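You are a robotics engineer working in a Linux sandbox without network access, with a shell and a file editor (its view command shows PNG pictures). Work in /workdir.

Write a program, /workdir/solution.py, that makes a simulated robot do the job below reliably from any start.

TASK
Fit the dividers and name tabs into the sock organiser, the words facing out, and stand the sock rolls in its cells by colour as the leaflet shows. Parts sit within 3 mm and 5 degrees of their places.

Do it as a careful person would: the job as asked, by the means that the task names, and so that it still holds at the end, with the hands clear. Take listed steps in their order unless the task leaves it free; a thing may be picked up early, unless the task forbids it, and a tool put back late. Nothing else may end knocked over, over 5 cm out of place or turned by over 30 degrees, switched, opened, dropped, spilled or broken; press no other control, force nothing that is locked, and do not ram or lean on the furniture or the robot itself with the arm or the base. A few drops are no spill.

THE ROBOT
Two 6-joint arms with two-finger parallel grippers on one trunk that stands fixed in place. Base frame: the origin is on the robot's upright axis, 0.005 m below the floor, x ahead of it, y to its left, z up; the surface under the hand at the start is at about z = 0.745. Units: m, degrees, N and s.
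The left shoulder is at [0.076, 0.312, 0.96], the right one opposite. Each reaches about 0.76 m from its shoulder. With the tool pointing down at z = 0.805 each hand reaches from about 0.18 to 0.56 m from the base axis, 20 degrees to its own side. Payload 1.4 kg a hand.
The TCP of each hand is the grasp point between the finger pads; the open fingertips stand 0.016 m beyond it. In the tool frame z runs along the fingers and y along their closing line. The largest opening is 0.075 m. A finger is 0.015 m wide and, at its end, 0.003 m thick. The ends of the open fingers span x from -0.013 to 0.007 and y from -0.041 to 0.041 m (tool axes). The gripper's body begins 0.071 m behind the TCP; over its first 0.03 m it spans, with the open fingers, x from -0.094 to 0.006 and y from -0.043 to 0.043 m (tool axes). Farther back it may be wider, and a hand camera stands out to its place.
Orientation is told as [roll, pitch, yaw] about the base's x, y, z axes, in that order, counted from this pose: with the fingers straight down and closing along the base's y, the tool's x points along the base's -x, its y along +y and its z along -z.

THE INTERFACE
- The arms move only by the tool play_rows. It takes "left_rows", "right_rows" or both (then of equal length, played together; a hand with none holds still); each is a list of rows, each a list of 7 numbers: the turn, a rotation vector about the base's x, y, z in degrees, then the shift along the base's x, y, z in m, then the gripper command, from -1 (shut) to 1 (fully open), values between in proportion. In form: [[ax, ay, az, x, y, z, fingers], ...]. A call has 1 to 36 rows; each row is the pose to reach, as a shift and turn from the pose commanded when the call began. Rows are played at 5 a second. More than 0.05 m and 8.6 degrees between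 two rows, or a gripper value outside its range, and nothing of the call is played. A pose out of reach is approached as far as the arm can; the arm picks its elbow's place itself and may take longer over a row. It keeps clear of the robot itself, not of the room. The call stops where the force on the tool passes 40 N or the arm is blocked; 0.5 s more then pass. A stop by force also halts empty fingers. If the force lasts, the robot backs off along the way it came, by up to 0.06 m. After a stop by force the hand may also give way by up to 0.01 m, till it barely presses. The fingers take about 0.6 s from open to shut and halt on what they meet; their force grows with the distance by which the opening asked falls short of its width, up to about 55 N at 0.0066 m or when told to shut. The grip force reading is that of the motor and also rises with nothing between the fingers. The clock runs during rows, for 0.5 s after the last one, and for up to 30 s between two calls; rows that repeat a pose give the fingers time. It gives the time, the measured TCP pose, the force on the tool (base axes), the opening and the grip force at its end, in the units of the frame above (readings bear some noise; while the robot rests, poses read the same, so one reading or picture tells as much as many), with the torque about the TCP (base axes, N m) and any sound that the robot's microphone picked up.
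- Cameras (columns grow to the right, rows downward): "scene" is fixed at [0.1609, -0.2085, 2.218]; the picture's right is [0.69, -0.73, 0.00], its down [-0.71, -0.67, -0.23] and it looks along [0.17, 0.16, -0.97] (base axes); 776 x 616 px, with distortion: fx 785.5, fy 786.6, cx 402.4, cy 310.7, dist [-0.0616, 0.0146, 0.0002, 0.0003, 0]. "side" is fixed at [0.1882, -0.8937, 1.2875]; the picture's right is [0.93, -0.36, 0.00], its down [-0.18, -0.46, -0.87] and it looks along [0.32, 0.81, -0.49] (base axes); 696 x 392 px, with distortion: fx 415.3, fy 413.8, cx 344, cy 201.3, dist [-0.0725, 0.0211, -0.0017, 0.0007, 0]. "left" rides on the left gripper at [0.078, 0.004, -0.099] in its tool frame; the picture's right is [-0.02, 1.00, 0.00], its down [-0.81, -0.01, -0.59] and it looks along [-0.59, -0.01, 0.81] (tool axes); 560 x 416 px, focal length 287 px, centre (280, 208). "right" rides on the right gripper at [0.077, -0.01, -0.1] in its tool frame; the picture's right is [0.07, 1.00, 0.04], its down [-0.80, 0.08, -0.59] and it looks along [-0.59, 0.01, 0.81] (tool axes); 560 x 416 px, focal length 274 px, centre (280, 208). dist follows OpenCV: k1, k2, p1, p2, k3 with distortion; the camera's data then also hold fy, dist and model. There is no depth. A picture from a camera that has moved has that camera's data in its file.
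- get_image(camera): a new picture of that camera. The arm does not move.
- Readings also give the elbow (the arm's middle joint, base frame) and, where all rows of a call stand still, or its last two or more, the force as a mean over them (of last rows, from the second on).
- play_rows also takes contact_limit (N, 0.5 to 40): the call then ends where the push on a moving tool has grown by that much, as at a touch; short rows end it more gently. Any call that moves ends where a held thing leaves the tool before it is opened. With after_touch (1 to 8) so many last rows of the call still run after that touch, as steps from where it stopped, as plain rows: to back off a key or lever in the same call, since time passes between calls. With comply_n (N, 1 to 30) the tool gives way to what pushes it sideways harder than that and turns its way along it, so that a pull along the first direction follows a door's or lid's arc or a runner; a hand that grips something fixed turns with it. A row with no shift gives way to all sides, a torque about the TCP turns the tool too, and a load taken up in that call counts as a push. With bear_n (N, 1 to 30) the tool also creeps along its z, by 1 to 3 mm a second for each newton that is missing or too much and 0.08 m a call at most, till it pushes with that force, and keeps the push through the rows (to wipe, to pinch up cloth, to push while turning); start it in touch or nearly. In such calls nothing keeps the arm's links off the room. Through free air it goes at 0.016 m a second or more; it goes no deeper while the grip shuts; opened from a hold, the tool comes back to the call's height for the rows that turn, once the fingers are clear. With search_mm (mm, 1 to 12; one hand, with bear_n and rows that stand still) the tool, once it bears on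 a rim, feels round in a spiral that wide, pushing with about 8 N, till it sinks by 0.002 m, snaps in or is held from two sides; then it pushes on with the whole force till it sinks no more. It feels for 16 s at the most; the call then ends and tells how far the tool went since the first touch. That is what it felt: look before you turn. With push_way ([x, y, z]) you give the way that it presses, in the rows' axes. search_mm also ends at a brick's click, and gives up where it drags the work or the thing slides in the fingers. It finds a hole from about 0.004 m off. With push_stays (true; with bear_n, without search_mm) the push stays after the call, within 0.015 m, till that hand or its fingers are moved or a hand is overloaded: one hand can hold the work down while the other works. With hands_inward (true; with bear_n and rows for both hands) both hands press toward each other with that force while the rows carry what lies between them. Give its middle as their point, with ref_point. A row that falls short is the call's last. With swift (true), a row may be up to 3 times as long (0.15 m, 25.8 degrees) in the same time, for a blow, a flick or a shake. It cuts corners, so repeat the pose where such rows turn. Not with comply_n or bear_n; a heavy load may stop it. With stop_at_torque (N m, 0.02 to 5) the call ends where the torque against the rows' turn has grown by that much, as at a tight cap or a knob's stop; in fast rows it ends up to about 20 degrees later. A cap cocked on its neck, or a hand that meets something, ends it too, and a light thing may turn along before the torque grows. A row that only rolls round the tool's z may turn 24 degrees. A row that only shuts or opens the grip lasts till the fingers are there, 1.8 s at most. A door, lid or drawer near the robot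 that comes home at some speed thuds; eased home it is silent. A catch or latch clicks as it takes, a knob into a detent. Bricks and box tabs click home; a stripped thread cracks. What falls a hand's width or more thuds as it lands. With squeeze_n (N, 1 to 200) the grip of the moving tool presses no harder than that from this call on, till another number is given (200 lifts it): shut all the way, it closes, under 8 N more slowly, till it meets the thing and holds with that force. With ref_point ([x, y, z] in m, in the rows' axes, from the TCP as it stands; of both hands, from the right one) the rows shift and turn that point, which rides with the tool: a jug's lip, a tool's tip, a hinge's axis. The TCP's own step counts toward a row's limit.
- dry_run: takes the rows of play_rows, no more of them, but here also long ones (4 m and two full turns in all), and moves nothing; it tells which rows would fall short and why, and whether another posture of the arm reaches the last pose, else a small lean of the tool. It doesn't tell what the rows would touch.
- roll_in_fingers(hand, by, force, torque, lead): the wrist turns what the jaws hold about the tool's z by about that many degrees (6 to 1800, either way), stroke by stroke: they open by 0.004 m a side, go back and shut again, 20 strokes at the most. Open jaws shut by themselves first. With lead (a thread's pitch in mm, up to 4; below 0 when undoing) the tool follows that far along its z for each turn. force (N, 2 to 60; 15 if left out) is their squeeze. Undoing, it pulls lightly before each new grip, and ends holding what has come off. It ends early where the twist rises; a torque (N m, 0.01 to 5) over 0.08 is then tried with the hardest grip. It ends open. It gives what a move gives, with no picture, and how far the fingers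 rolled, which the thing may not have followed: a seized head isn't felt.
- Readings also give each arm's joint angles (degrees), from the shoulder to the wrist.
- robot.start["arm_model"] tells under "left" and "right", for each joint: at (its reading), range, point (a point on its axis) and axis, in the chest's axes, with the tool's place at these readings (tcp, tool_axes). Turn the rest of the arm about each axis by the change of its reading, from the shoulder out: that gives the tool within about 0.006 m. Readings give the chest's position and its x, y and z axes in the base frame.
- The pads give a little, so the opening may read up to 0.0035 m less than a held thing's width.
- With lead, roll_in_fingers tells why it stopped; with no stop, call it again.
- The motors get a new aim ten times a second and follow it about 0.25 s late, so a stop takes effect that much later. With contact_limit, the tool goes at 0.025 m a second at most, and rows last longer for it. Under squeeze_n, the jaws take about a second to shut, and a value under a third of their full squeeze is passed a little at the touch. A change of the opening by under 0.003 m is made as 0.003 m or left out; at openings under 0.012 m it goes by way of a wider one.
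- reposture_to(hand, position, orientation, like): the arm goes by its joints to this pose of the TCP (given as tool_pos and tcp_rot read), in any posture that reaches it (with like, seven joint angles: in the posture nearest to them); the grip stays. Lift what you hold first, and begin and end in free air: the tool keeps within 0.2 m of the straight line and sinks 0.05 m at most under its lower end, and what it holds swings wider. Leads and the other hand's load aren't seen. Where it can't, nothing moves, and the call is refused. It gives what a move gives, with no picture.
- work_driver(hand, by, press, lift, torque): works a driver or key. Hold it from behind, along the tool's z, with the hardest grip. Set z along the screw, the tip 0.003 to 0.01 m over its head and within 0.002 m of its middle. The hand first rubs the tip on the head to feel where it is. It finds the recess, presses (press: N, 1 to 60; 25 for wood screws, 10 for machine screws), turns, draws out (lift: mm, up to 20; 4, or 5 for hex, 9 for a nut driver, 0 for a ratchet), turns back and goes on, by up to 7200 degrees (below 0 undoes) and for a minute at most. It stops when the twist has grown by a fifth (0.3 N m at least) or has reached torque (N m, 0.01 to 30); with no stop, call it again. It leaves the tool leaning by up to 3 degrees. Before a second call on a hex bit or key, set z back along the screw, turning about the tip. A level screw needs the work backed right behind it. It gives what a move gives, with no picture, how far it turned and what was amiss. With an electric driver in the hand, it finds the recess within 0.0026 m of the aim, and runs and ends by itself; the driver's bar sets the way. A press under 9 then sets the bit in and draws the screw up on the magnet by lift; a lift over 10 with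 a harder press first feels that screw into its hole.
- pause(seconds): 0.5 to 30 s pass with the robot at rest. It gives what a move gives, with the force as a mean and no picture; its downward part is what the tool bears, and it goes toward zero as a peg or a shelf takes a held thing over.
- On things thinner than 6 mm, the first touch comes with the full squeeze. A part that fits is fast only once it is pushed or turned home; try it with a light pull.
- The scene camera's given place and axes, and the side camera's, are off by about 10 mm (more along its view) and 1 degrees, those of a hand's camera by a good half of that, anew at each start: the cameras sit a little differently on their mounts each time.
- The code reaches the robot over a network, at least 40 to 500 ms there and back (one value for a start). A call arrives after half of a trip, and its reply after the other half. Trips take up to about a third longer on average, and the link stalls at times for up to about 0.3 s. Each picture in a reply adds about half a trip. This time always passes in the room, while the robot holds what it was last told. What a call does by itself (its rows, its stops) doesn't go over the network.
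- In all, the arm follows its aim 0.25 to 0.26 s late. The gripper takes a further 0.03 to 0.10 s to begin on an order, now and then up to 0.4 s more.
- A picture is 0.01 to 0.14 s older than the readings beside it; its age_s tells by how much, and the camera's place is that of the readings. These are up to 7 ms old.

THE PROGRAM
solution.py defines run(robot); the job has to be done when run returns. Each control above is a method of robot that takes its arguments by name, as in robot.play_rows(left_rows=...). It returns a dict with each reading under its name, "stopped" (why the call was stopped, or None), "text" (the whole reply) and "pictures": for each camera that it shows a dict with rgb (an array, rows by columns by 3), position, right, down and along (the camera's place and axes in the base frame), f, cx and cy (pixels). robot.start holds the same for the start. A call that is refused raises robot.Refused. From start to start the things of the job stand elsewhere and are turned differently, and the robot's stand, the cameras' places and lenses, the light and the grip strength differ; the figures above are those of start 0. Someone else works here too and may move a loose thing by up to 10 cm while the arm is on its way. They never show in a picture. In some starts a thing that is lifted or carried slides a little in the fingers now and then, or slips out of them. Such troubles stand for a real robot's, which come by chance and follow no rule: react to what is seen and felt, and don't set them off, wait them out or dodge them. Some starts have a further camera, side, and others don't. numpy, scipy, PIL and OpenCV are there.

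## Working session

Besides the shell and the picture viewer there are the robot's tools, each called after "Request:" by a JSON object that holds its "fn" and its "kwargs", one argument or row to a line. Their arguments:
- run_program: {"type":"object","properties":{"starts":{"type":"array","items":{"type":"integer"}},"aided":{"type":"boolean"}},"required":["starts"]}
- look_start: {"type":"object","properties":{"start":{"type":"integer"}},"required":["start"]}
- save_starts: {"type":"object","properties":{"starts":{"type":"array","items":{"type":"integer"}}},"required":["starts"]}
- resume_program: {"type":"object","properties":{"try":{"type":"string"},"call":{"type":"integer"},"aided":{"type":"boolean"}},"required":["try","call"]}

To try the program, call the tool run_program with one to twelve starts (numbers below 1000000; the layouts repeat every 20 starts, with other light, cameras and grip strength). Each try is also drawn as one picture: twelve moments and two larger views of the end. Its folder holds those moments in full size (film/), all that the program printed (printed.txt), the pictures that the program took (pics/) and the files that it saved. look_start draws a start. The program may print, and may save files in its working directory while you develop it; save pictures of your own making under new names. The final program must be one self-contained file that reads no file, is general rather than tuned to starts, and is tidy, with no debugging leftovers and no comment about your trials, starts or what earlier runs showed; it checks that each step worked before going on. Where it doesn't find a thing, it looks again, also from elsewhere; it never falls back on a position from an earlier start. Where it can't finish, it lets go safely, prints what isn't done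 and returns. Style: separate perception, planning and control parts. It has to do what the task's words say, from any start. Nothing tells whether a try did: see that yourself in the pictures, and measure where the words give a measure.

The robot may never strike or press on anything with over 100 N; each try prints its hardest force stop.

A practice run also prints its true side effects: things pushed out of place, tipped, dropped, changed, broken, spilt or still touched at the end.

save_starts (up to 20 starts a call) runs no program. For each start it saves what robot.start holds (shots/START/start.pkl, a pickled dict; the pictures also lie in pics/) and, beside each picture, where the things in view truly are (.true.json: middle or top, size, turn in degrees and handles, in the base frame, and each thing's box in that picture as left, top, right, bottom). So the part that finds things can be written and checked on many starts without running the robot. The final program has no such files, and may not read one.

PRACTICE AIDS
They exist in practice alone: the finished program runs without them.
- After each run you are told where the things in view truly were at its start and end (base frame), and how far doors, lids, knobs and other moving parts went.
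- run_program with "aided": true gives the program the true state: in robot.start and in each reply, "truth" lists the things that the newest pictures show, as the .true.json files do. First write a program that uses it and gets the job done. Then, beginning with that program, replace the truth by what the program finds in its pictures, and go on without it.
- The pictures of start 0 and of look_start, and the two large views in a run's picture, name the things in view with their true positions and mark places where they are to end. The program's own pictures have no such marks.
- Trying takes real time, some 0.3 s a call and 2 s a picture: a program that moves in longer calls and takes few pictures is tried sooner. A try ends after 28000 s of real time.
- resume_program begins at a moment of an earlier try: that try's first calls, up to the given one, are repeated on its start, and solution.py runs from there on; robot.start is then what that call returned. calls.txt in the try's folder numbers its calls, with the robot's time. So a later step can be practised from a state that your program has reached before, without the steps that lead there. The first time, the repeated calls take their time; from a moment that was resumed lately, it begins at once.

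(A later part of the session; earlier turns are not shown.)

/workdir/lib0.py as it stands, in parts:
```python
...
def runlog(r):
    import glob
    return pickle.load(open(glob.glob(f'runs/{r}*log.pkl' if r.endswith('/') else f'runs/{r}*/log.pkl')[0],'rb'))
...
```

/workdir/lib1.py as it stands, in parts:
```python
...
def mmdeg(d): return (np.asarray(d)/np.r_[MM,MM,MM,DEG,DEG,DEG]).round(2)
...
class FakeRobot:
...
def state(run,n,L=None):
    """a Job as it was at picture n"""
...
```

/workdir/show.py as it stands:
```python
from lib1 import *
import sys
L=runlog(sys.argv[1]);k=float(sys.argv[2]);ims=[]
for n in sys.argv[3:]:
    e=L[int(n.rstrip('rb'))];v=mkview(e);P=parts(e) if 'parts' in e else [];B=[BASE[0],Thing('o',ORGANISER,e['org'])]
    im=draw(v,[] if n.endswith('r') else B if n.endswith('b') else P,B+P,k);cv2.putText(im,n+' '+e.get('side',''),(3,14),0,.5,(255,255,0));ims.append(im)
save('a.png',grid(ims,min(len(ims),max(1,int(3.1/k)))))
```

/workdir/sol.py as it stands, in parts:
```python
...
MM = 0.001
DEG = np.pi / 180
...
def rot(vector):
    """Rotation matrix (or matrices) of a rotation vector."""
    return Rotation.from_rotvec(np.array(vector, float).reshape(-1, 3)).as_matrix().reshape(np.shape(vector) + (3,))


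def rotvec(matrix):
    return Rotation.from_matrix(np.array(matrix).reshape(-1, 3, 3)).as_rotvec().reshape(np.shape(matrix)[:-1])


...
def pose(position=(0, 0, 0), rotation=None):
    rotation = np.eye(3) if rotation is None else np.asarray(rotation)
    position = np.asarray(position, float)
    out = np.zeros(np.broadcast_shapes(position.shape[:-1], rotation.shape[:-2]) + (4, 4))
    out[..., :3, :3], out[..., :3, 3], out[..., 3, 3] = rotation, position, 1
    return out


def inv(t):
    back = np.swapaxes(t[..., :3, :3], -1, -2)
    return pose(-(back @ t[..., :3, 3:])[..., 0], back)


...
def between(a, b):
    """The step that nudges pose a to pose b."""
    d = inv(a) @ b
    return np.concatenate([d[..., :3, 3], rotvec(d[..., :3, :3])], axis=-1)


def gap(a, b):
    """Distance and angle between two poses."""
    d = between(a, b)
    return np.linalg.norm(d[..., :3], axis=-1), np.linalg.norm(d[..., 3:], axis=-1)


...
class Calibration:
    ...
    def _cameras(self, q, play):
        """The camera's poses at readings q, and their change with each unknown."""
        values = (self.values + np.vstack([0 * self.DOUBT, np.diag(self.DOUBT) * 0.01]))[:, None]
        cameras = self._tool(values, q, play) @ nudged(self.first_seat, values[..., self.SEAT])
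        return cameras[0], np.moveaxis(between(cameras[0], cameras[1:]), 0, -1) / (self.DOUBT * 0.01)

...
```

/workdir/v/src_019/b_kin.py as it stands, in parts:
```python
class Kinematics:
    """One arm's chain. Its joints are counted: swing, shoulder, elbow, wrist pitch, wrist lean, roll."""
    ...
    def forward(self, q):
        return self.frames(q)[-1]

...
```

```bash
cd /workdir && cat src/b_kin.py | head -50; cat > t66.py <<'E'
from lib1 import *
import sys
r=sys.argv[1];side=sys.argv[2];a0,a1=int(sys.argv[3]),int(sys.argv[4])
L=runlog(r+'/');job=state(r,a0,L)
a=[a for a in job.crew.arms if a.side==side][0];c=a.calibration
np.set_printoptions(linewidth=200,suppress=True)
for n in range(a0,a1):
    e=L[n]
    if e.get('side')!=side or e['share']<.45: continue
    cam,ch=c._cameras(e['q'][None],e['play']);m=between(cam[0],e['pose']);w=np.linalg.inv(e['cov']+c.SCATTER/4)
    J=ch[0][:,c.ZERO];d=np.linalg.solve(J.T@w@J+np.eye(6)/(1*DEG)**2,J.T@w@m)/DEG
    print(n,(e['q']/DEG).round(),e['play'].round(0),'w',((e['pose']-cam[0])[:3,3]/MM).round(1),'j',d.round(2))
E
python3 t66.py 020_start149 left 120 200
```

```text
class Kinematics:
    """One arm's chain. Its joints are counted: swing, shoulder, elbow, wrist pitch, wrist lean, roll."""

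    READ = [0, 1, 3, 4, 5, 6]
    SQUARE = np.radians([0, 0, 90, 90, 90, 0])
    AXES = np.array([Z, Y, Y, Y, X, Z])

    def __init__(self, start, side):
        model = start["arm_model"][side]
        chest = pose(start["chest position"], np.array(start["chest axes"]).T)
        points, axes = np.array(model["point"])[self.READ], unit(np.array(model["axis"])[self.READ])
        moved, joints, signs = chest, [], []
        for point, axis, nominal, turn in zip(points, axes, self.AXES, self.SQUARE - np.radians(model["at"])[self.READ]):
            joints.append(apply(moved, point))
            signs.append(np.sign(moved[:3, :3] @ axis @ nominal))
            moved = moved @ pose(point, rot(axis * turn)) @ pose(-point)
        self.signs = np.array(signs)
        self.limits = np.sort((np.radians(model["range"])[self.READ] - self.SQUARE[:, None]) * self.signs[:, None])
        joints = np.array(joints + [apply(moved, model["tcp"])])
        joints[:, 1] = joints[0, 1]
        joints[4, 0], joints[5, 2] = joints[5, 0], joints[4, 2]
        self.foot = joints[0]
        self.links = np.diff(joints, axis=0)

    def from_reading(self, degrees):
        return (np.radians(degrees)[self.READ] - self.SQUARE) * self.signs

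    def frames(self, q):
        """The frame after each joint, then the tool's; q may be a stack of joint vectors."""
        q = np.asarray(q)
        out, t = [], pose(self.foot)
        for j in range(6):
            t = t @ pose(rotation=rot(q[..., j, None] * self.AXES[j]))
            out.append(t)
            t = t @ pose(self.links[j])
        return out + [t @ pose(rotation=TOOL_DOWN)]

    def forward(self, q):
        return self.frames(q)[-1]

    def inverse(self, tool):
        """Elbow-up joints for tool poses, and whether the arm is long enough."""
        turn = tool[..., :3, :3] @ TOOL_DOWN
        wrist = tool[..., :3, 3] - turn @ self.links[5] - self.foot
        swing = np.arctan2(wrist[..., 1], wrist[..., 0])
        m = rot(-swing[..., None] * Z) @ turn
        pitch = np.arctan2(m[..., 0, 2], m[..., 2, 2])
        lean = -np.arcsin(np.clip(m[..., 1, 2], -1, 1))
        roll = np.arctan2(m[..., 1, 0], m[..., 1, 1])
        first, upper, fore, drop = (link[2] + 1j * link[0] for link in self.links[:4])
120 [ -39.   35.   22. -114.  -49.   95.] [ 1.  1.  1. -1. -1.  1.] w [-0.1  0.5  0.3] j [ 0.04 -0.12  0.08  0.06 -0.02 -0.1 ]
122 [ -39.   35.   22. -114.  -49.   95.] [ 1.  1.  1. -1. -1.  1.] w [-0.1  0.5  0.3] j [ 0.04 -0.12  0.09  0.06 -0.02 -0.09]
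124 [ -39.   35.   22. -114.  -49.   95.] [ 1.  1.  1. -1. -1.  1.] w [-0.1  0.6  0.3] j [ 0.05 -0.12  0.1   0.05 -0.03 -0.09]
127 [ -65.   29.   36. -138.    9. -111.] [-1. -1.  1. -1.  1. -1.] w [ 0.5  0.2 -0.4] j [ 0.06  0.04  0.   -0.04 -0.07  0.11]
129 [ -65.   29.   36. -138.    9. -111.] [-1. -1.  1. -1.  1. -1.] w [ 0.5  0.2 -0.4] j [ 0.06  0.04 -0.   -0.04 -0.08  0.11]
131 [ -65.   29.   36. -138.    9. -111.] [-1. -1.  1. -1.  1. -1.] w [ 0.5  0.2 -0.5] j [ 0.06  0.04 -0.   -0.05 -0.07  0.12]
143 [ -73.   17.   35. -113.   14.  110.] [-1.  1.  1. -1.  1.  1.] w [ 0.1 -0.  -0.7] j [ 0.01  0.12  0.01 -0.12 -0.02 -0.03]
145 [ -73.   17.   35. -113.   14.  110.] [-1.  1.  1. -1.  1.  1.] w [ 0.2 -0.1 -0.7] j [ 0.02  0.12 -0.01 -0.1  -0.04 -0.03]
147 [ -73.   17.   35. -113.   14.  110.] [-1.  1.  1. -1.  1.  1.] w [ 0.1 -0.1 -0.7] j [ 0.02  0.12 -0.01 -0.1  -0.04 -0.02]
150 [-50.  59. -58. -40. -27. -94.] [-1.  1. -1. -1. -1. -1.] w [0.6 0.8 0.4] j [ 0.1  -0.21  0.37 -0.3   0.01 -0.32]
152 [-50.  59. -58. -40. -27. -94.] [-1.  1. -1. -1. -1. -1.] w [0.6 0.8 0.4] j [ 0.11 -0.21  0.39 -0.31 -0.   -0.33]
155 [-50.  59. -58. -40. -27. -94.] [-1.  1. -1. -1. -1. -1.] w [0.7 0.8 0.4] j [ 0.11 -0.2   0.35 -0.29  0.   -0.32]
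159 [ 30.  21.  33. -14. -53.  -2.] [ 1. -1.  1.  1. -1.  1.] w [-0.8 -0.3  0.2] j [ 0.04 -0.01  0.29  0.08 -0.22 -0.05]
161 [ 30.  21.  33. -14. -53.  -2.] [ 1. -1.  1.  1. -1.  1.] w [-0.8 -0.4  0.2] j [ 0.04 -0.02  0.3   0.07 -0.22 -0.03]
163 [ 30.  21.  33. -14. -53.  -2.] [ 1. -1.  1.  1. -1.  1.] w [-0.9 -0.2  0.1] j [ 0.07 -0.01  0.32  0.09 -0.21 -0.1 ]
164 [-30.   3.  36. -43.   1. -64.] [-1. -1.  1. -1.  1. -1.] w [-0.3  0.3  0.2] j [ 0.01 -0.05  0.04  0.07  0.04  0.03]
166 [ -27.   59.  -53.  -10.    1. -108.] [ 1.  1. -1.  1. -1. -1.] w [-3.8 -1.  -1.8] j [-0.29 -1.    2.22 -0.91 -0.17  0.13]
168 [ -26.   58.  -50.  -12.    0. -108.] [ 1. -1.  1. -0.  1. -1.] w [-2.3 -0.6 -0.3] j [-0.17 -0.75  1.46 -0.68 -0.11  0.02]
170 [ -26.   58.  -51.  -11.   -0. -109.] [ 1. -1. -1.  1. -0. -1.] w [-1.8  1.5  0.6] j [ 0.04 -0.92  1.6  -0.71 -0.07 -0.  ]
173 [ -26.   59.  -52.  -11.    1. -108.] [-1.  1. -1.  1.  1.  0.] w [-3.5 -0.7 -0.7] j [-0.25 -1.06  2.1  -0.88 -0.14  0.09]
174 [ -27.   58.  -51.  -10.    1. -108.] [-1. -1. -0.  1.  1.  0.] w [-3.  -0.8 -0.1] j [-0.23 -0.9   1.72 -0.76 -0.09  0.09]
177 [ -27.   60.  -53.  -10.    1. -108.] [ 0. -1. -1.  1.  0. -1.] w [-3.9 -1.  -0.5] j [-0.3  -1.19  2.36 -1.03 -0.08  0.15]
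180 [ -26.   61.  -55.   -9.    1. -108.] [ 1. -1. -1.  1.  0. -1.] w [-4.6 -0.1 -1.4] j [-0.25 -1.52  3.17 -1.3  -0.14  0.15]
183 [ -27.   60.  -52.  -10.    1. -108.] [-1. -1.  1. -1. -0. -1.] w [-3.6 -1.2 -0.9] j [-0.31 -1.09  2.22 -0.96 -0.12  0.05]
184 [ -27.   59.  -53.  -10.    1. -108.] [-1.  1. -1.  1.  0.  1.] w [-3.8 -0.5 -1.4] j [-0.25 -1.08  2.3  -0.88 -0.14  0.1 ]
187 [ -26.   61.  -56.   -8.    1. -108.] [ 1.  1. -1.  1. -0.  0.] w [-4.9 -1.1 -1.8] j [-0.35 -1.5   3.23 -1.38 -0.16  0.15]
193 [ -27.   59.  -52.  -11.    1. -108.] [-1. -1.  1. -1. -1.  1.] w [-3.8 -2.1 -0.5] j [-0.4  -1.06  2.11 -0.98 -0.1   0.13]
194 [ -27.   59.  -54.   -9.    1. -108.] [-1.  1. -1.  1.  1.  1.] w [-4.2 -1.2 -1. ] j [-0.33 -1.24  2.57 -1.11 -0.1   0.14]
197 [ -27.   61.  -55.   -9.    1. -108.] [ 0. -1. -1. -1.  1.  1.] w [-5.7 -2.8 -1.3] j [-0.55 -1.54  3.18 -1.34 -0.18  0.18]
```

```bash
cd /workdir && cat > t67.py <<'E'
from lib1 import *
import sys
np.set_printoptions(linewidth=200,suppress=True)
for r in sys.argv[1:]:
    L=runlog(r+'/');i=int(r.split('start')[1]);s=FakeRobot(i).start
    K={k:Kinematics(s,k) for k in('left','right')};D=[]
    for n,e in enumerate(L):
        if 'side' not in e: continue
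        p=e['picture'];axes=np.array([p["right"],p["down"],p["along"]]).T;told=pose(p["position"],rot(rotvec(axes)))
        mine=K[e['side']].forward(e['q'])@e['first'][1];d=(told-mine)[:3,3]/MM;D.append(np.linalg.norm(d))
        if D[-1]>1.5 and sum(np.array(D)>1.5)<14: print(n,e['side'][0],(e['q']/DEG).round(),((e['aim']-e['q'])/DEG).round(1),d.round(1),(gap(told,mine)[1]/DEG).round(2),round(e['share'],2))
    print(r,np.percentile(D,[50,90,99,100]).round(2),sum(np.array(D)>1.5))
E
python3 t67.py 020_start149 020_start150 020_start142 020_start158; sed -n 50,64p src/b_kin.py
```

```text
38 l [ -9.  43. -18. -26.   2.  63.] [-0.2  0.4 -0.2 -0.1 -0.  -0.1] [-0.4 -1.6  0.6] 0.23 0.59
68 r [ 27.  69. -57. -27.  40.  60.] [-0.2  0.2 -1.3  0.8  0.4  0. ] [ 0.7 -1.5  1.3] 0.51 0.56
70 r [ 17.  30.  16. -73.  -2. -13.] [-0.4 -0.7  0.6 -0.3  0.   0.2] [-1.1 -0.7 -1.2] 0.48 0.59
200 l [ -26.   63.  -60.   -7.    1. -108.] [-0.4  0.3 -0.4  1.5 -0.2  0.2] [-0.4 -1.7  0.1] 0.3 0.38
203 l [-17.  61. -55.  -9.   1. 112.] [ 0.2 -0.8  1.2 -0.6  0.   0.5] [-0.4 -0.  -1.6] 0.23 0.34
205 l [  3.  32.   9. -66. -14.  67.] [-0.6 -0.2  0.5 -0.7 -0.1  0.6] [-0.4 -1.5  0.7] 0.3 0.62
290 l [-58.  32.  -2. -29.  45.  95.] [-0.1  0.   0.5 -0.2  0.5  0.1] [-1.7 -0.7  0.6] 0.12 0.52
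366 l [-34.  32.   2. -49.  10. 108.] [-0.2 -0.8  1.1 -0.8 -0.3 -0.1] [-0.9 -1.2  0.2] 0.19 0.54
388 l [-27.  45. -17. -35.  -5.  78.] [ 0.1  0.1 -0.1  0.3 -0.6 -0.2] [-1.1 -1.3  0.9] 0.18 0.59
424 l [-26.  47. -25. -30. -25. -54.] [ 0.1  0.1  0.3  0.2  0.4 -0.1] [ 0.1  1.6 -0.6] 0.33 0.52
432 l [-44.  50. -32. -21.   5. -83.] [-0.3  0.7 -0.6  0.5  0.9  0.1] [-1.  -1.7 -0.1] 0.16 0.55
478 l [-57.  15.  15. -24.  21. 106.] [-0.2 -0.2  0.2 -0.1 -0.2  0.1] [-1.2 -0.7  0.8] 0.21 0.59
501 l [ 54.  25.  11. -40.  11.  96.] [ 0.9  0.4 -0.1 -0.5 -0.2 -0.5] [-0.8  1.4 -0.5] 0.38 0.0
020_start149 [0.49 1.05 1.76 2.11] 13
96 l [ -38.   39.  -38.  -22.  -44. -101.] [-0.3  0.8 -1.3  0.8  0.  -0.3] [-1.6 -2.5  0.4] 0.34 0.5
98 l [ -38.   39.  -38.  -22.  -44. -101.] [-0.3  0.8 -1.3  0.8  0.  -0.3] [-1.6 -2.5  0.4] 0.34 0.5
101 l [ -38.   39.  -38.  -22.  -44. -101.] [-0.3  0.8 -1.3  0.8  0.  -0.3] [-1.6 -2.5  0.4] 0.34 0.81
105 l [-43.  58. -59. -35. -35. -94.] [ 0.3  0.5 -0.6  0.4 -0.6 -0.3] [ 0.7 -0.1  1.6] 0.34 0.7
222 l [-25.  59. -55.  -9.  -1. 101.] [ 0.1 -0.2 -0.2  0.3 -0.1  0.2] [-0.9 -0.5 -1.7] 0.17 0.41
305 l [ -8.  19.  21. -45. -17.  95.] [ 0.   0.3 -0.   0.1 -0.2  0.2] [-0.7 -0.1 -1.7] 0.06 0.6
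311 l [ 30.  51. -31. -17.  31.  51.] [ 0.1  0.6 -0.6  0.6  0.5  0.1] [-0.4  1.3 -1. ] 0.09 0.88
386 l [-43.  56. -37. -23.  56.  89.] [ 0.4 -0.2 -0.3  0.  -1.2 -0. ] [0.6 1.4 0.6] 0.04 0.41
388 l [-43.  55. -38. -22.  56.  89.] [ 0.3 -0.1  0.1 -0.6 -0.8 -0.5] [ 0.7  1.4 -0.2] 0.13 0.38
452 l [-59.  53. -38. -21.  -3. -26.] [-0.  -0.7  1.5 -0.6  0.1  0. ] [-0.4  0.1 -1.6] 0.24 0.67
497 r [ 25.  43.  -5. -88.  54.  33.] [ 0.1 -0.5 -1.1 -0.  -0.   0.2] [-0.7  2.  -0.4] 0.27 0.26
500 r [ 25.  43.  -4. -91.  55.  32.] [ 0.  -0.8 -0.7  0.2 -0.3  0.2] [0.4 0.5 1.6] 0.27 0.2
509 r [ 24.  44.  -1. -98.  58.  28.] [ 0.1 -0.8 -0.  -0.5 -0.1 -0.1] [0.8 1.2 0.9] 0.41 0.21
020_start150 [0.82 1.28 2.12 3.7 ] 17
34 l [  4.  44. -20. -27.  23.  96.] [-0.1  0.3 -0.2  0.5  0.3  0. ] [-1.5 -0.5 -0.2] 0.34 0.45
42 l [-10.  21.  14. -35. -10.  -4.] [-0.4 -0.   0.1 -0.1  0.2 -0.2] [ 1.5  0.5 -0. ] 0.66 0.57
89 l [-23. -15.  36. -57. -17. -92.] [-0.3  0.1  0.1 -0.3  0.1  0.1] [-0.9 -1.3  0.1] 0.35 0.63
91 l [-23. -15.  36. -57. -17. -92.] [-0.3  0.1  0.1 -0.3  0.1  0.1] [-0.9 -1.3  0.1] 0.35 0.61
93 l [-23. -15.  36. -57. -17. -92.] [-0.3  0.1  0.1 -0.3  0.1  0.1] [-0.9 -1.3  0.1] 0.35 0.63
152 l [-15.  54. -44. -14.  -0. 102.] [-0.4  1.1 -2.1  1.1  0.2  0.3] [-1.2 -1.1  0.3] 0.23 0.62
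156 l [-15.  57. -48. -12.  -1. 102.] [ 0.1  0.  -0.7  0.4 -0.2 -0.1] [-0.6 -0.1 -1.4] 0.27 0.45
174 l [-29.  22.  10. -41.  19.  75.] [ 0.3 -0.  -0.9  0.6 -0.1 -0. ] [0.9 1.9 0.3] 0.21 0.63
200 l [ -39.   52.  -33.  -28.   20. -106.] [-0.1 -0.  -0.3 -0.1  0.1 -0.2] [-0.5 -1.3  0.6] 0.31 0.55
205 l [-36.  43. -25. -22.  -1. -97.] [-0.3  0.2  0.2 -0.4  0.3 -0.1] [-0.5 -2.   0.4] 0.28 0.6
212 l [-34.  22.   9. -54.  -7. -18.] [-0.4  0.7 -0.2 -0.2 -0.1 -0.1] [-0.1 -1.9  0.5] 0.39 0.59
218 l [  8.  51. -27. -67.  -7.  -9.] [ 0.3  0.1  0.2 -0.4 -0.1  0.2] [-0.2  1.8  0.3] 0.31 0.0
241 l [ -43.   53.  -43.  -14.   -1. -100.] [-0.3  0.1  0.1 -0.1  0.3 -0.2] [-1.1 -2.2 -0.1] 0.31 0.68
020_start142 [0.72 1.17 2.09 2.48] 16
5 l [-53.  45. -19. -18.  55.  39.] [-0.3  0.   0.2 -0.4  0.2 -0.4] [-0.5 -1.6  0.4] 0.11 0.47
7 l [  1.  51. -20. -13. -54.  95.] [ 0.4  0.8 -0.4  0.2 -0.1 -0.2] [ 1.   2.3 -0.5] 0.34 0.63
49 r [ 26.  46. -26. -32. -26. -46.] [-0.4 -0.3 -0.   0.   0.3 -0.1] [ 1.  -1.1 -0.1] 0.26 0.37
67 r [ 20.  69. -60. -25.  38.  65.] [ 0.  -0.5  0.1 -0.3  0.2  0.1] [ 1.1 -0.6  1.9] 0.19 0.45
80 r [ 39.  45. -20. -40.  16.  48.] [ 0.3  0.3 -0.3  0.2  0.3  0.1] [-1.   1.5 -0.5] 0.25 0.57
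113 r [ 50.  46. -20. -30.   2.  40.] [-0.1 -0.8  0.1 -0.1  0.1  0. ] [0.  0.7 1.4] 0.12 0.56
124 l [-17. -23.  36. -46. -32.   1.] [ 0.4  0.2 -0.1  0.5 -0.3 -0.1] [-1.4  0.7  0.5] 0.51 0.56
126 l [-17. -23.  36. -46. -32.   1.] [ 0.4  0.2 -0.1  0.5 -0.3 -0.1] [-1.4  0.7  0.5] 0.51 0.56
128 l [-17. -23.  36. -46. -32.   1.] [ 0.4  0.2 -0.1  0.5 -0.3 -0.1] [-1.4  0.7  0.5] 0.51 0.57
130 l [-17. -23.  36. -46. -32.   1.] [ 0.4  0.2 -0.1  0.5 -0.3 -0.1] [-1.4  0.7  0.5] 0.51 0.58
165 r [ 46.  33.   6. -72.  27.  35.] [ 0.3  0.3 -0.5  0.3  0.2  0.4] [-0.2  2.1  0.2] 0.37 0.46
182 l [ -29.   58.  -52.   -7.   -1. -108.] [-0.3 -0.7  1.5 -0.8  0.3 -0.1] [-0.7 -1.4 -0.8] 0.21 0.56
190 r [ 13.  26. -27. -16.  44. 112.] [-0.4  0.2  0.   0.1  0.4  0.2] [ 0.1 -1.6 -0.5] 0.33 0.51
020_start158 [0.56 1.18 2.14 2.55] 21
        first, upper, fore, drop = (link[2] + 1j * link[0] for link in self.links[:4])
        span = wrist[..., 2] + 1j * np.hypot(wrist[..., 0], wrist[..., 1]) - first - drop * np.exp(1j * pitch)
        cosine = (abs(span) ** 2 - abs(upper) ** 2 - abs(fore) ** 2) / (2 * abs(upper) * abs(fore))
        bend = np.arccos(np.clip(cosine, -1, 1))
        elbow = bend - np.angle(fore / upper)
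        shoulder = np.angle(span / (upper + fore * np.exp(1j * elbow)))
        q = np.stack([swing, shoulder, elbow, pitch - shoulder - elbow, lean, roll], axis=-1)
        return q, cosine < 1

    def room(self, q):
        """The angle left to the nearest joint limit, or (counted at a third) to full stretch."""
        to_limit = np.minimum(q - self.limits[:, 0], self.limits[:, 1] - q).min(axis=-1)
        return np.minimum(to_limit, (q[..., 2] + np.arctan2(self.links[2, 0], self.links[2, 2])) / 3)
```

```bash
cd /workdir && cat > t68.py <<'E'
from lib1 import *
import sys
np.set_printoptions(linewidth=200,suppress=True)
def told(e):
    p=e['picture'];return pose(p["position"],rot(rotvec(np.array([p["right"],p["down"],p["along"]]).T)))
for r in sys.argv[1:]:
    L=runlog(r+'/');n=min(len(L)-1,165);job=state(r,n,L)
    for a in job.crew.arms:
        c=a.calibration;E=[e for e in L[:n+1] if e.get('side')==a.side and e['share']>.38 and e['count']>40]
        q=np.array([e['q'] for e in E]);T=np.array([told(e) for e in E]);mine=a.kinematics.forward(q)@c.first_seat
        d=between(mine,T);off=np.median(d,0);d-=off
        q_,play,seen,w=map(np.array,zip(*c.pictures));m=between(c._cameras(q,play)[0],seen)
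        print(r[9:],a.side[0],len(q),'off',mmdeg(off),'sd',mmdeg(d.std(0)),'res',mmdeg(m.std(0)),'corr',np.array([np.corrcoef(d[:,k],m[:,k])[0,1] for k in range(6)]).round(1))
E
python3 t68.py 020_start149 020_start150 020_start142 020_start158; grep -n "get_image" runs/020_start149/calls.txt | sed -n 30,32p | cut -c1-300
```

```text
149 l 54 off [-0.16  0.15 -0.05  0.04  0.05  0.  ] sd [0.32 0.3  0.43 0.08 0.08 0.14] res [0.37 0.49 0.44 0.09 0.08 0.11] corr [ 0.2  0.4  0.4 -0.1  0.6  0.7]
149 r 79 off [ 0.14 -0.13 -0.14  0.35  0.02 -0.15] sd [0.34 0.38 0.38 0.11 0.08 0.09] res [0.65 0.59 0.72 0.09 0.1  0.1 ] corr [0.4 0.3 0.4 0.5 0.3 0.2]
150 l 61 off [ 0.42 -0.09  0.79 -0.08 -0.03  0.03] sd [0.32 0.41 0.53 0.05 0.09 0.07] res [2.18 1.05 0.71 0.12 0.13 0.1 ] corr [-0.3  0.1 -0.1  0.1  0.3  0.3]
150 r 72 off [-0.03  0.16  0.41 -0.02  0.05 -0.01] sd [0.28 0.28 0.26 0.04 0.06 0.06] res [0.41 0.54 0.45 0.12 0.08 0.07] corr [ 0.5  0.3  0.3 -0.   0.4  0.3]
142 l 68 off [ 0.65  0.45  0.27 -0.18  0.02  0.02] sd [0.27 0.38 0.38 0.08 0.08 0.08] res [0.76 0.76 0.58 0.08 0.1  0.11] corr [0.1 0.6 0.2 0.3 0.4 0.7]
142 r 77 off [ 0.01  0.07 -0.13  0.03  0.06  0.  ] sd [0.3  0.34 0.37 0.08 0.07 0.07] res [0.35 0.42 0.39 0.08 0.09 0.08] corr [0.4 0.5 0.7 0.4 0.6 0.5]
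158 l 58 off [-0.14  0.16 -0.44  0.02  0.09 -0.02] sd [0.42 0.42 0.4  0.12 0.07 0.13] res [0.67 0.8  0.52 0.11 0.07 0.11] corr [ 0.1  0.2  0.5  0.3 -0.2  0.6]
158 r 82 off [ 0.12 -0.01  0.2   0.06  0.01  0.11] sd [0.34 0.46 0.41 0.06 0.09 0.08] res [0.81 0.63 0.59 0.11 0.12 0.12] corr [0.1 0.4 0.6 0.1 0.5 0.2]
47:47 124.2 s get_image
48:48 124.6 s get_image
50:50 128.3 s get_image
```

```bash
cd /workdir && cat > t69.py <<'E'
from lib1 import *
import sys
r=sys.argv[1];side=sys.argv[2];a0,a1=int(sys.argv[3]),int(sys.argv[4])
L=runlog(r+'/');job=state(r,int(sys.argv[5]) if len(sys.argv)>5 else a0,L)
a=[a for a in job.crew.arms if a.side==side][0];c=a.calibration
np.set_printoptions(linewidth=200,suppress=True)
for n in range(a0,a1):
    e=L[n]
    if e.get('side')!=side: continue
    cam,ch=c._cameras(e['q'][None],e['play'])
    print(n,round(e['share'],2),(e['q']/DEG).round(),'cam',(e['pose'][:3,3]/MM).round(1),'w',((e['pose']-cam[0])[:3,3]/MM).round(1),'org',(e['org'][:2,3]/MM).round(1))
E
python3 t69.py 020_start149 left 164 204; python3 t69.py 020_start150 left 146 170 140;  python3 show.py 020_start149/ 1.5 197b 198b
```

```text
164 0.56 [-30.   3.  36. -43.   1. -64.] cam [-111.   279.2  243.3] w [-0.2  0.1  0.4] org [0. 0.]
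166 0.62 [ -27.   59.  -53.  -10.    1. -108.] cam [162.7 114.2 256.2] w [-3.9 -1.3 -2. ] org [0. 0.]
168 0.64 [ -26.   58.  -50.  -12.    0. -108.] cam [166.7 119.3 252.7] w [-2.5 -0.9 -0.4] org [0. 0.]
170 0.66 [ -26.   58.  -51.  -11.   -0. -109.] cam [167.5 122.2 252.1] w [-2.   1.2  0.4] org [0. 0.]
173 0.66 [ -26.   59.  -52.  -11.    1. -108.] cam [167.1 119.1 251.5] w [-3.6 -1.1 -0.9] org [0. 0.]
174 0.62 [ -27.   58.  -51.  -10.    1. -108.] cam [164.3 117.4 251.1] w [-3.1 -1.2 -0.3] org [0. 0.]
177 0.63 [ -27.   60.  -53.  -10.    1. -108.] cam [166.3 115.7 248.1] w [-4.  -1.3 -0.7] org [0. 0.]
180 0.64 [ -26.   61.  -55.   -9.    1. -108.] cam [168.1 118.7 246.4] w [-4.8 -0.4 -1.5] org [0. 0.]
183 0.64 [ -27.   60.  -52.  -10.    1. -108.] cam [167.1 118.1 244.2] w [-3.8 -1.5 -1. ] org [0. 0.]
184 0.64 [ -27.   59.  -53.  -10.    1. -108.] cam [164.5 117.4 254. ] w [-4.  -0.9 -1.7] org [0. 0.]
187 0.63 [ -26.   61.  -56.   -8.    1. -108.] cam [166.4 116.2 250. ] w [-5.  -1.4 -2. ] org [0. 0.]
190 0.36 [ -26.   63.  -61.   -7.    1. -109.] cam [176.4 116.5 254.6] w [-1.8 -0.4 -1.1] org [0. 0.]
193 0.64 [ -27.   59.  -52.  -11.    1. -108.] cam [166.3 116.3 245.7] w [-4.  -2.4 -0.6] org [0. 0.]
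194 0.65 [ -27.   59.  -54.   -9.    1. -108.] cam [165.6 118.3 258.2] w [-4.3 -1.5 -1.2] org [0. 0.]
197 0.64 [ -27.   61.  -55.   -9.    1. -108.] cam [166.8 114.2 248.1] w [-5.8 -3.1 -1.5] org [0. 0.]
200 0.38 [ -26.   63.  -60.   -7.    1. -108.] cam [177.9 116.9 252.1] w [-1.  -4.   1.1] org [0. 0.]
203 0.34 [-17.  61. -55.  -9.   1. 112.] cam [104.3 -16.8 248.5] w [-1.4  0.6 -0.9] org [0. 0.]
147 0.7 [ 52.  13.  31.  -8. -41. -29.] cam [-236.9  309.1  280.9] w [-1.3 -0.9  0.2] org [0. 0.]
149 0.69 [ 52.  13.  31.  -8. -41. -29.] cam [-236.9  309.1  280.9] w [-1.2 -0.9  0.2] org [0. 0.]
154 0.77 [ 33.   0.  37. -40.  -2.  43.] cam [-131.5  222.4  233.2] w [ 0.1  0.  -0.3] org [0. 0.]
155 0.64 [ -9.  38. -17. -25.  -3.  95.] cam [ 82.5 -12.7 245.3] w [ 0.1 -0.   0.7] org [0. 0.]
157 0.65 [ -9.  39. -17. -25.  -4.  95.] cam [ 85.2 -11.2 239.8] w [0.1 0.1 0.7] org [0. 0.]
159 0.64 [ -9.  40. -19. -24.  -4.  94.] cam [ 87.3 -12.1 239. ] w [ 0.1 -0.5  0.2] org [0. 0.]
161 0.71 [  7.  26.   5. -36.  -2. -51.] cam [ -7.1 326.1 228.6] w [-0.3 -1.4  0. ] org [0. 0.]
162 0.71 [-15.  33. -10. -28.  -3.  31.] cam [-46.3  58.1 245.8] w [ 1.1 -0.6 -0.2] org [0. 0.]
164 0.69 [-16.  32.  -7. -30.  -2.  32.] cam [-51.8  54.2 237.7] w [ 0.8 -0.1 -0.2] org [0. 0.]
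166 0.69 [-16.  31.  -6. -31.  -1.  32.] cam [-52.9  54.7 238.6] w [ 0.8 -1.2 -0.9] org [0. 0.]
168 0.72 [ 26.  11.  24. -38.  -1. -69.] cam [-102.   423.3  235. ] w [-1.1 -1.1 -0.9] org [0. 0.]
169 0.7 [-20.  20.   8. -34.  -3.  26.] cam [-112.9   70.7  247.2] w [ 0.9 -0.3  0. ] org [0. 0.]
```

View /workdir/v/a.png

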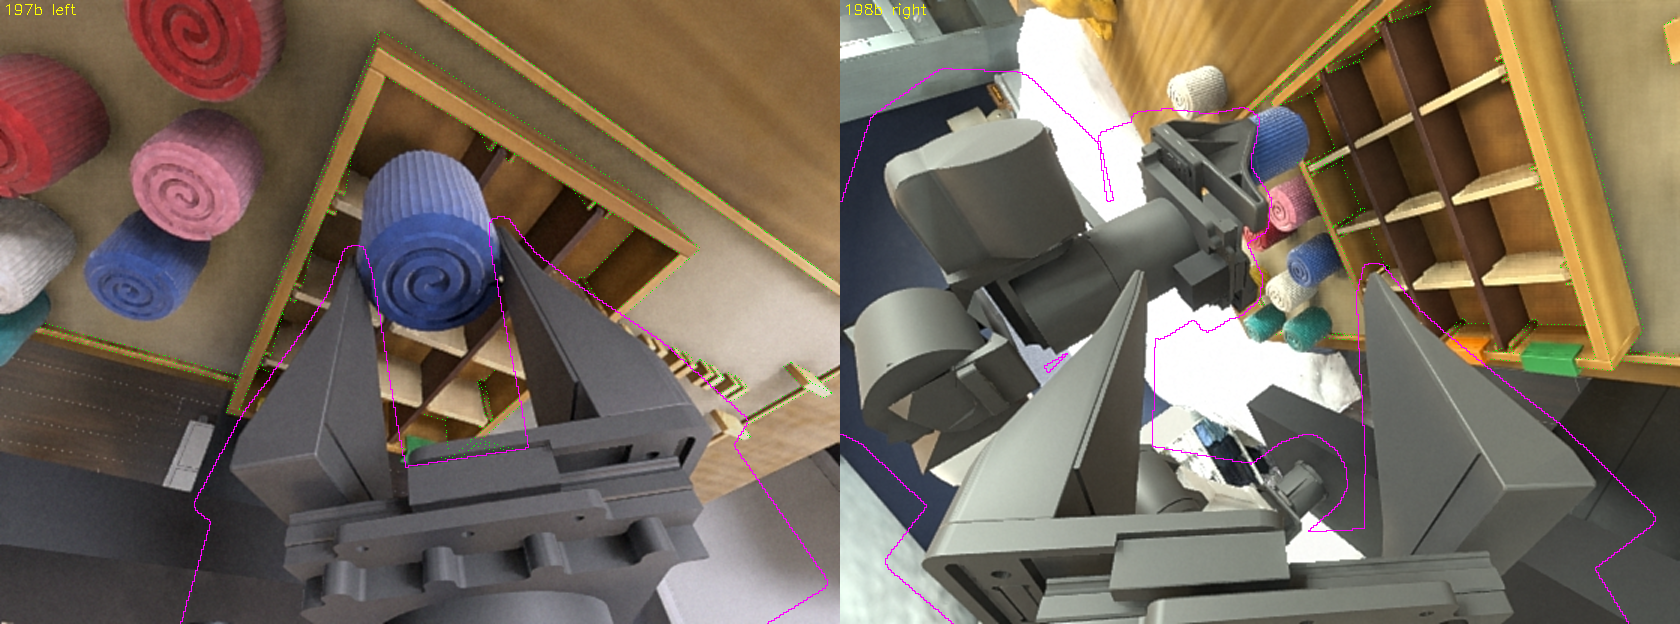

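```bash
cd /workdir && ls runs/020_start149/film runs/020_start149/pics | head -30; ls shots/9/pics shots/10/pics; cat zoom.py; python3 t69.py 020_start150 left 213 232 200
```

```text
runs/020_start149/film:
00_0s.png
01_326s.png
02_950s.png
03_1251s.png
04_1739s.png
05_2118s.png
06_2319s.png
07_2987s.png
08_3238s.png
09_3434s.png
10_3580s.png
11_3719s.png

runs/020_start149/pics:
000_left.json
000_left.png
000_right.json
000_right.png
000_scene.json
000_scene.png
000_side.json
000_side.png
004_scene.json
004_scene.png
005_left.json
005_left.png
006_right.json
006_right.png
009_left.json
shots/10/pics:
000_left.json
000_left.png
000_left.true.json
000_right.json
000_right.png
000_right.true.json
000_scene.json
000_scene.png
000_scene.true.json
000_side.json
000_side.png
000_side.true.json

shots/9/pics:
000_left.json
000_left.png
000_left.true.json
000_right.json
000_right.png
000_right.true.json
000_scene.json
000_scene.png
000_scene.true.json
000_side.json
000_side.png
000_side.true.json
# zoom.py RUN mm out n[:x,y,z | :side] ...   crop around the tool of a side (default: the picture's own) or a point; parts of the NEXT entry are drawn with suffix +
from lib1 import *
import sys
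L=runlog(sys.argv[1]+'/');mm=float(sys.argv[2]);out=int(sys.argv[3]);ims=[];at=None
for a in sys.argv[4:]:
    n,_,w=a.partition(':');d=n.count('+');n=int(n.strip('+'));e=L[n];v=mkview(e);at=w or at or e['side']
    p=np.array(eval(at))*MM if ',' in at else apply([x for x in L[:n+1] if x.get('side')==at][-1]['tool'],(0,0,.012))
    P=parts(L[n+d-1]) if d else [];B=[BASE[0],Thing('o',ORGANISER,e['org'])]
    im=cropdraw(v,p,P,B+P,mm,out);cv2.putText(im,a[:8],(3,14),0,.5,(255,255,0));ims.append(im)
save('a.png',grid(ims,min(len(ims),1400//out)))
213 0.7 [-30.  10.  25. -39. -38. -95.] cam [-18.   94.2 173.8] w [1.1 0.4 0.4] org [0. 0.]
215 0.7 [-30.   9.  26. -39. -37. -95.] cam [-17.9  95.6 176.7] w [ 1.6  0.5 -0.2] org [0. 0.]
217 0.62 [-23.  -2.  38. -42.  -4. -52.] cam [-108.7  227.3  231.7] w [-0.1 -0.6  0.7] org [0. 0.]
219 0.39 [-24.  57. -53.  -9.  -3. 100.] cam [  67.5 -136.7  251.5] w [-1.2  4.7  2.7] org [0. 0.]
222 0.41 [-25.  59. -55.  -9.  -1. 101.] cam [  64.9 -146.3  240.1] w [-2.7  5.   1.9] org [0. 0.]
225 0.38 [ -32.   56.  -49.  -11.   -6. -102.] cam [171.7  -1.6 235.4] w [ 0.5  3.7 -1.3] org [0. 0.]
228 0.61 [ -32.   53.  -45.  -15.   -7. -102.] cam [164.1  -2.1 236.4] w [-4.2  3.  -1.5] org [0. 0.]
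231 0.62 [ -33.   55.  -48.  -13.   -5. -102.] cam [165.7  -6.9 238.7] w [-4.8  4.4 -1.9] org [0. 0.]
```

```bash
cd /workdir && python3 - <<'E'
import cv2,numpy as np
a=[cv2.imread(f'runs/020_start{n}/pics/000_scene.png') for n in(149,150)]
b=[cv2.imread(f'runs/020_start{n}/pics/000_side.png') for n in(149,150)]
b=[cv2.resize(x,(776,437)) if x is not None else np.zeros((437,776,3),np.uint8) for x in b]
a=[cv2.resize(x,(776,616)) for x in a]
cv2.imwrite('v/a.png',np.vstack([np.hstack(a),np.hstack(b)]))
E
```

```text
(no output)
```

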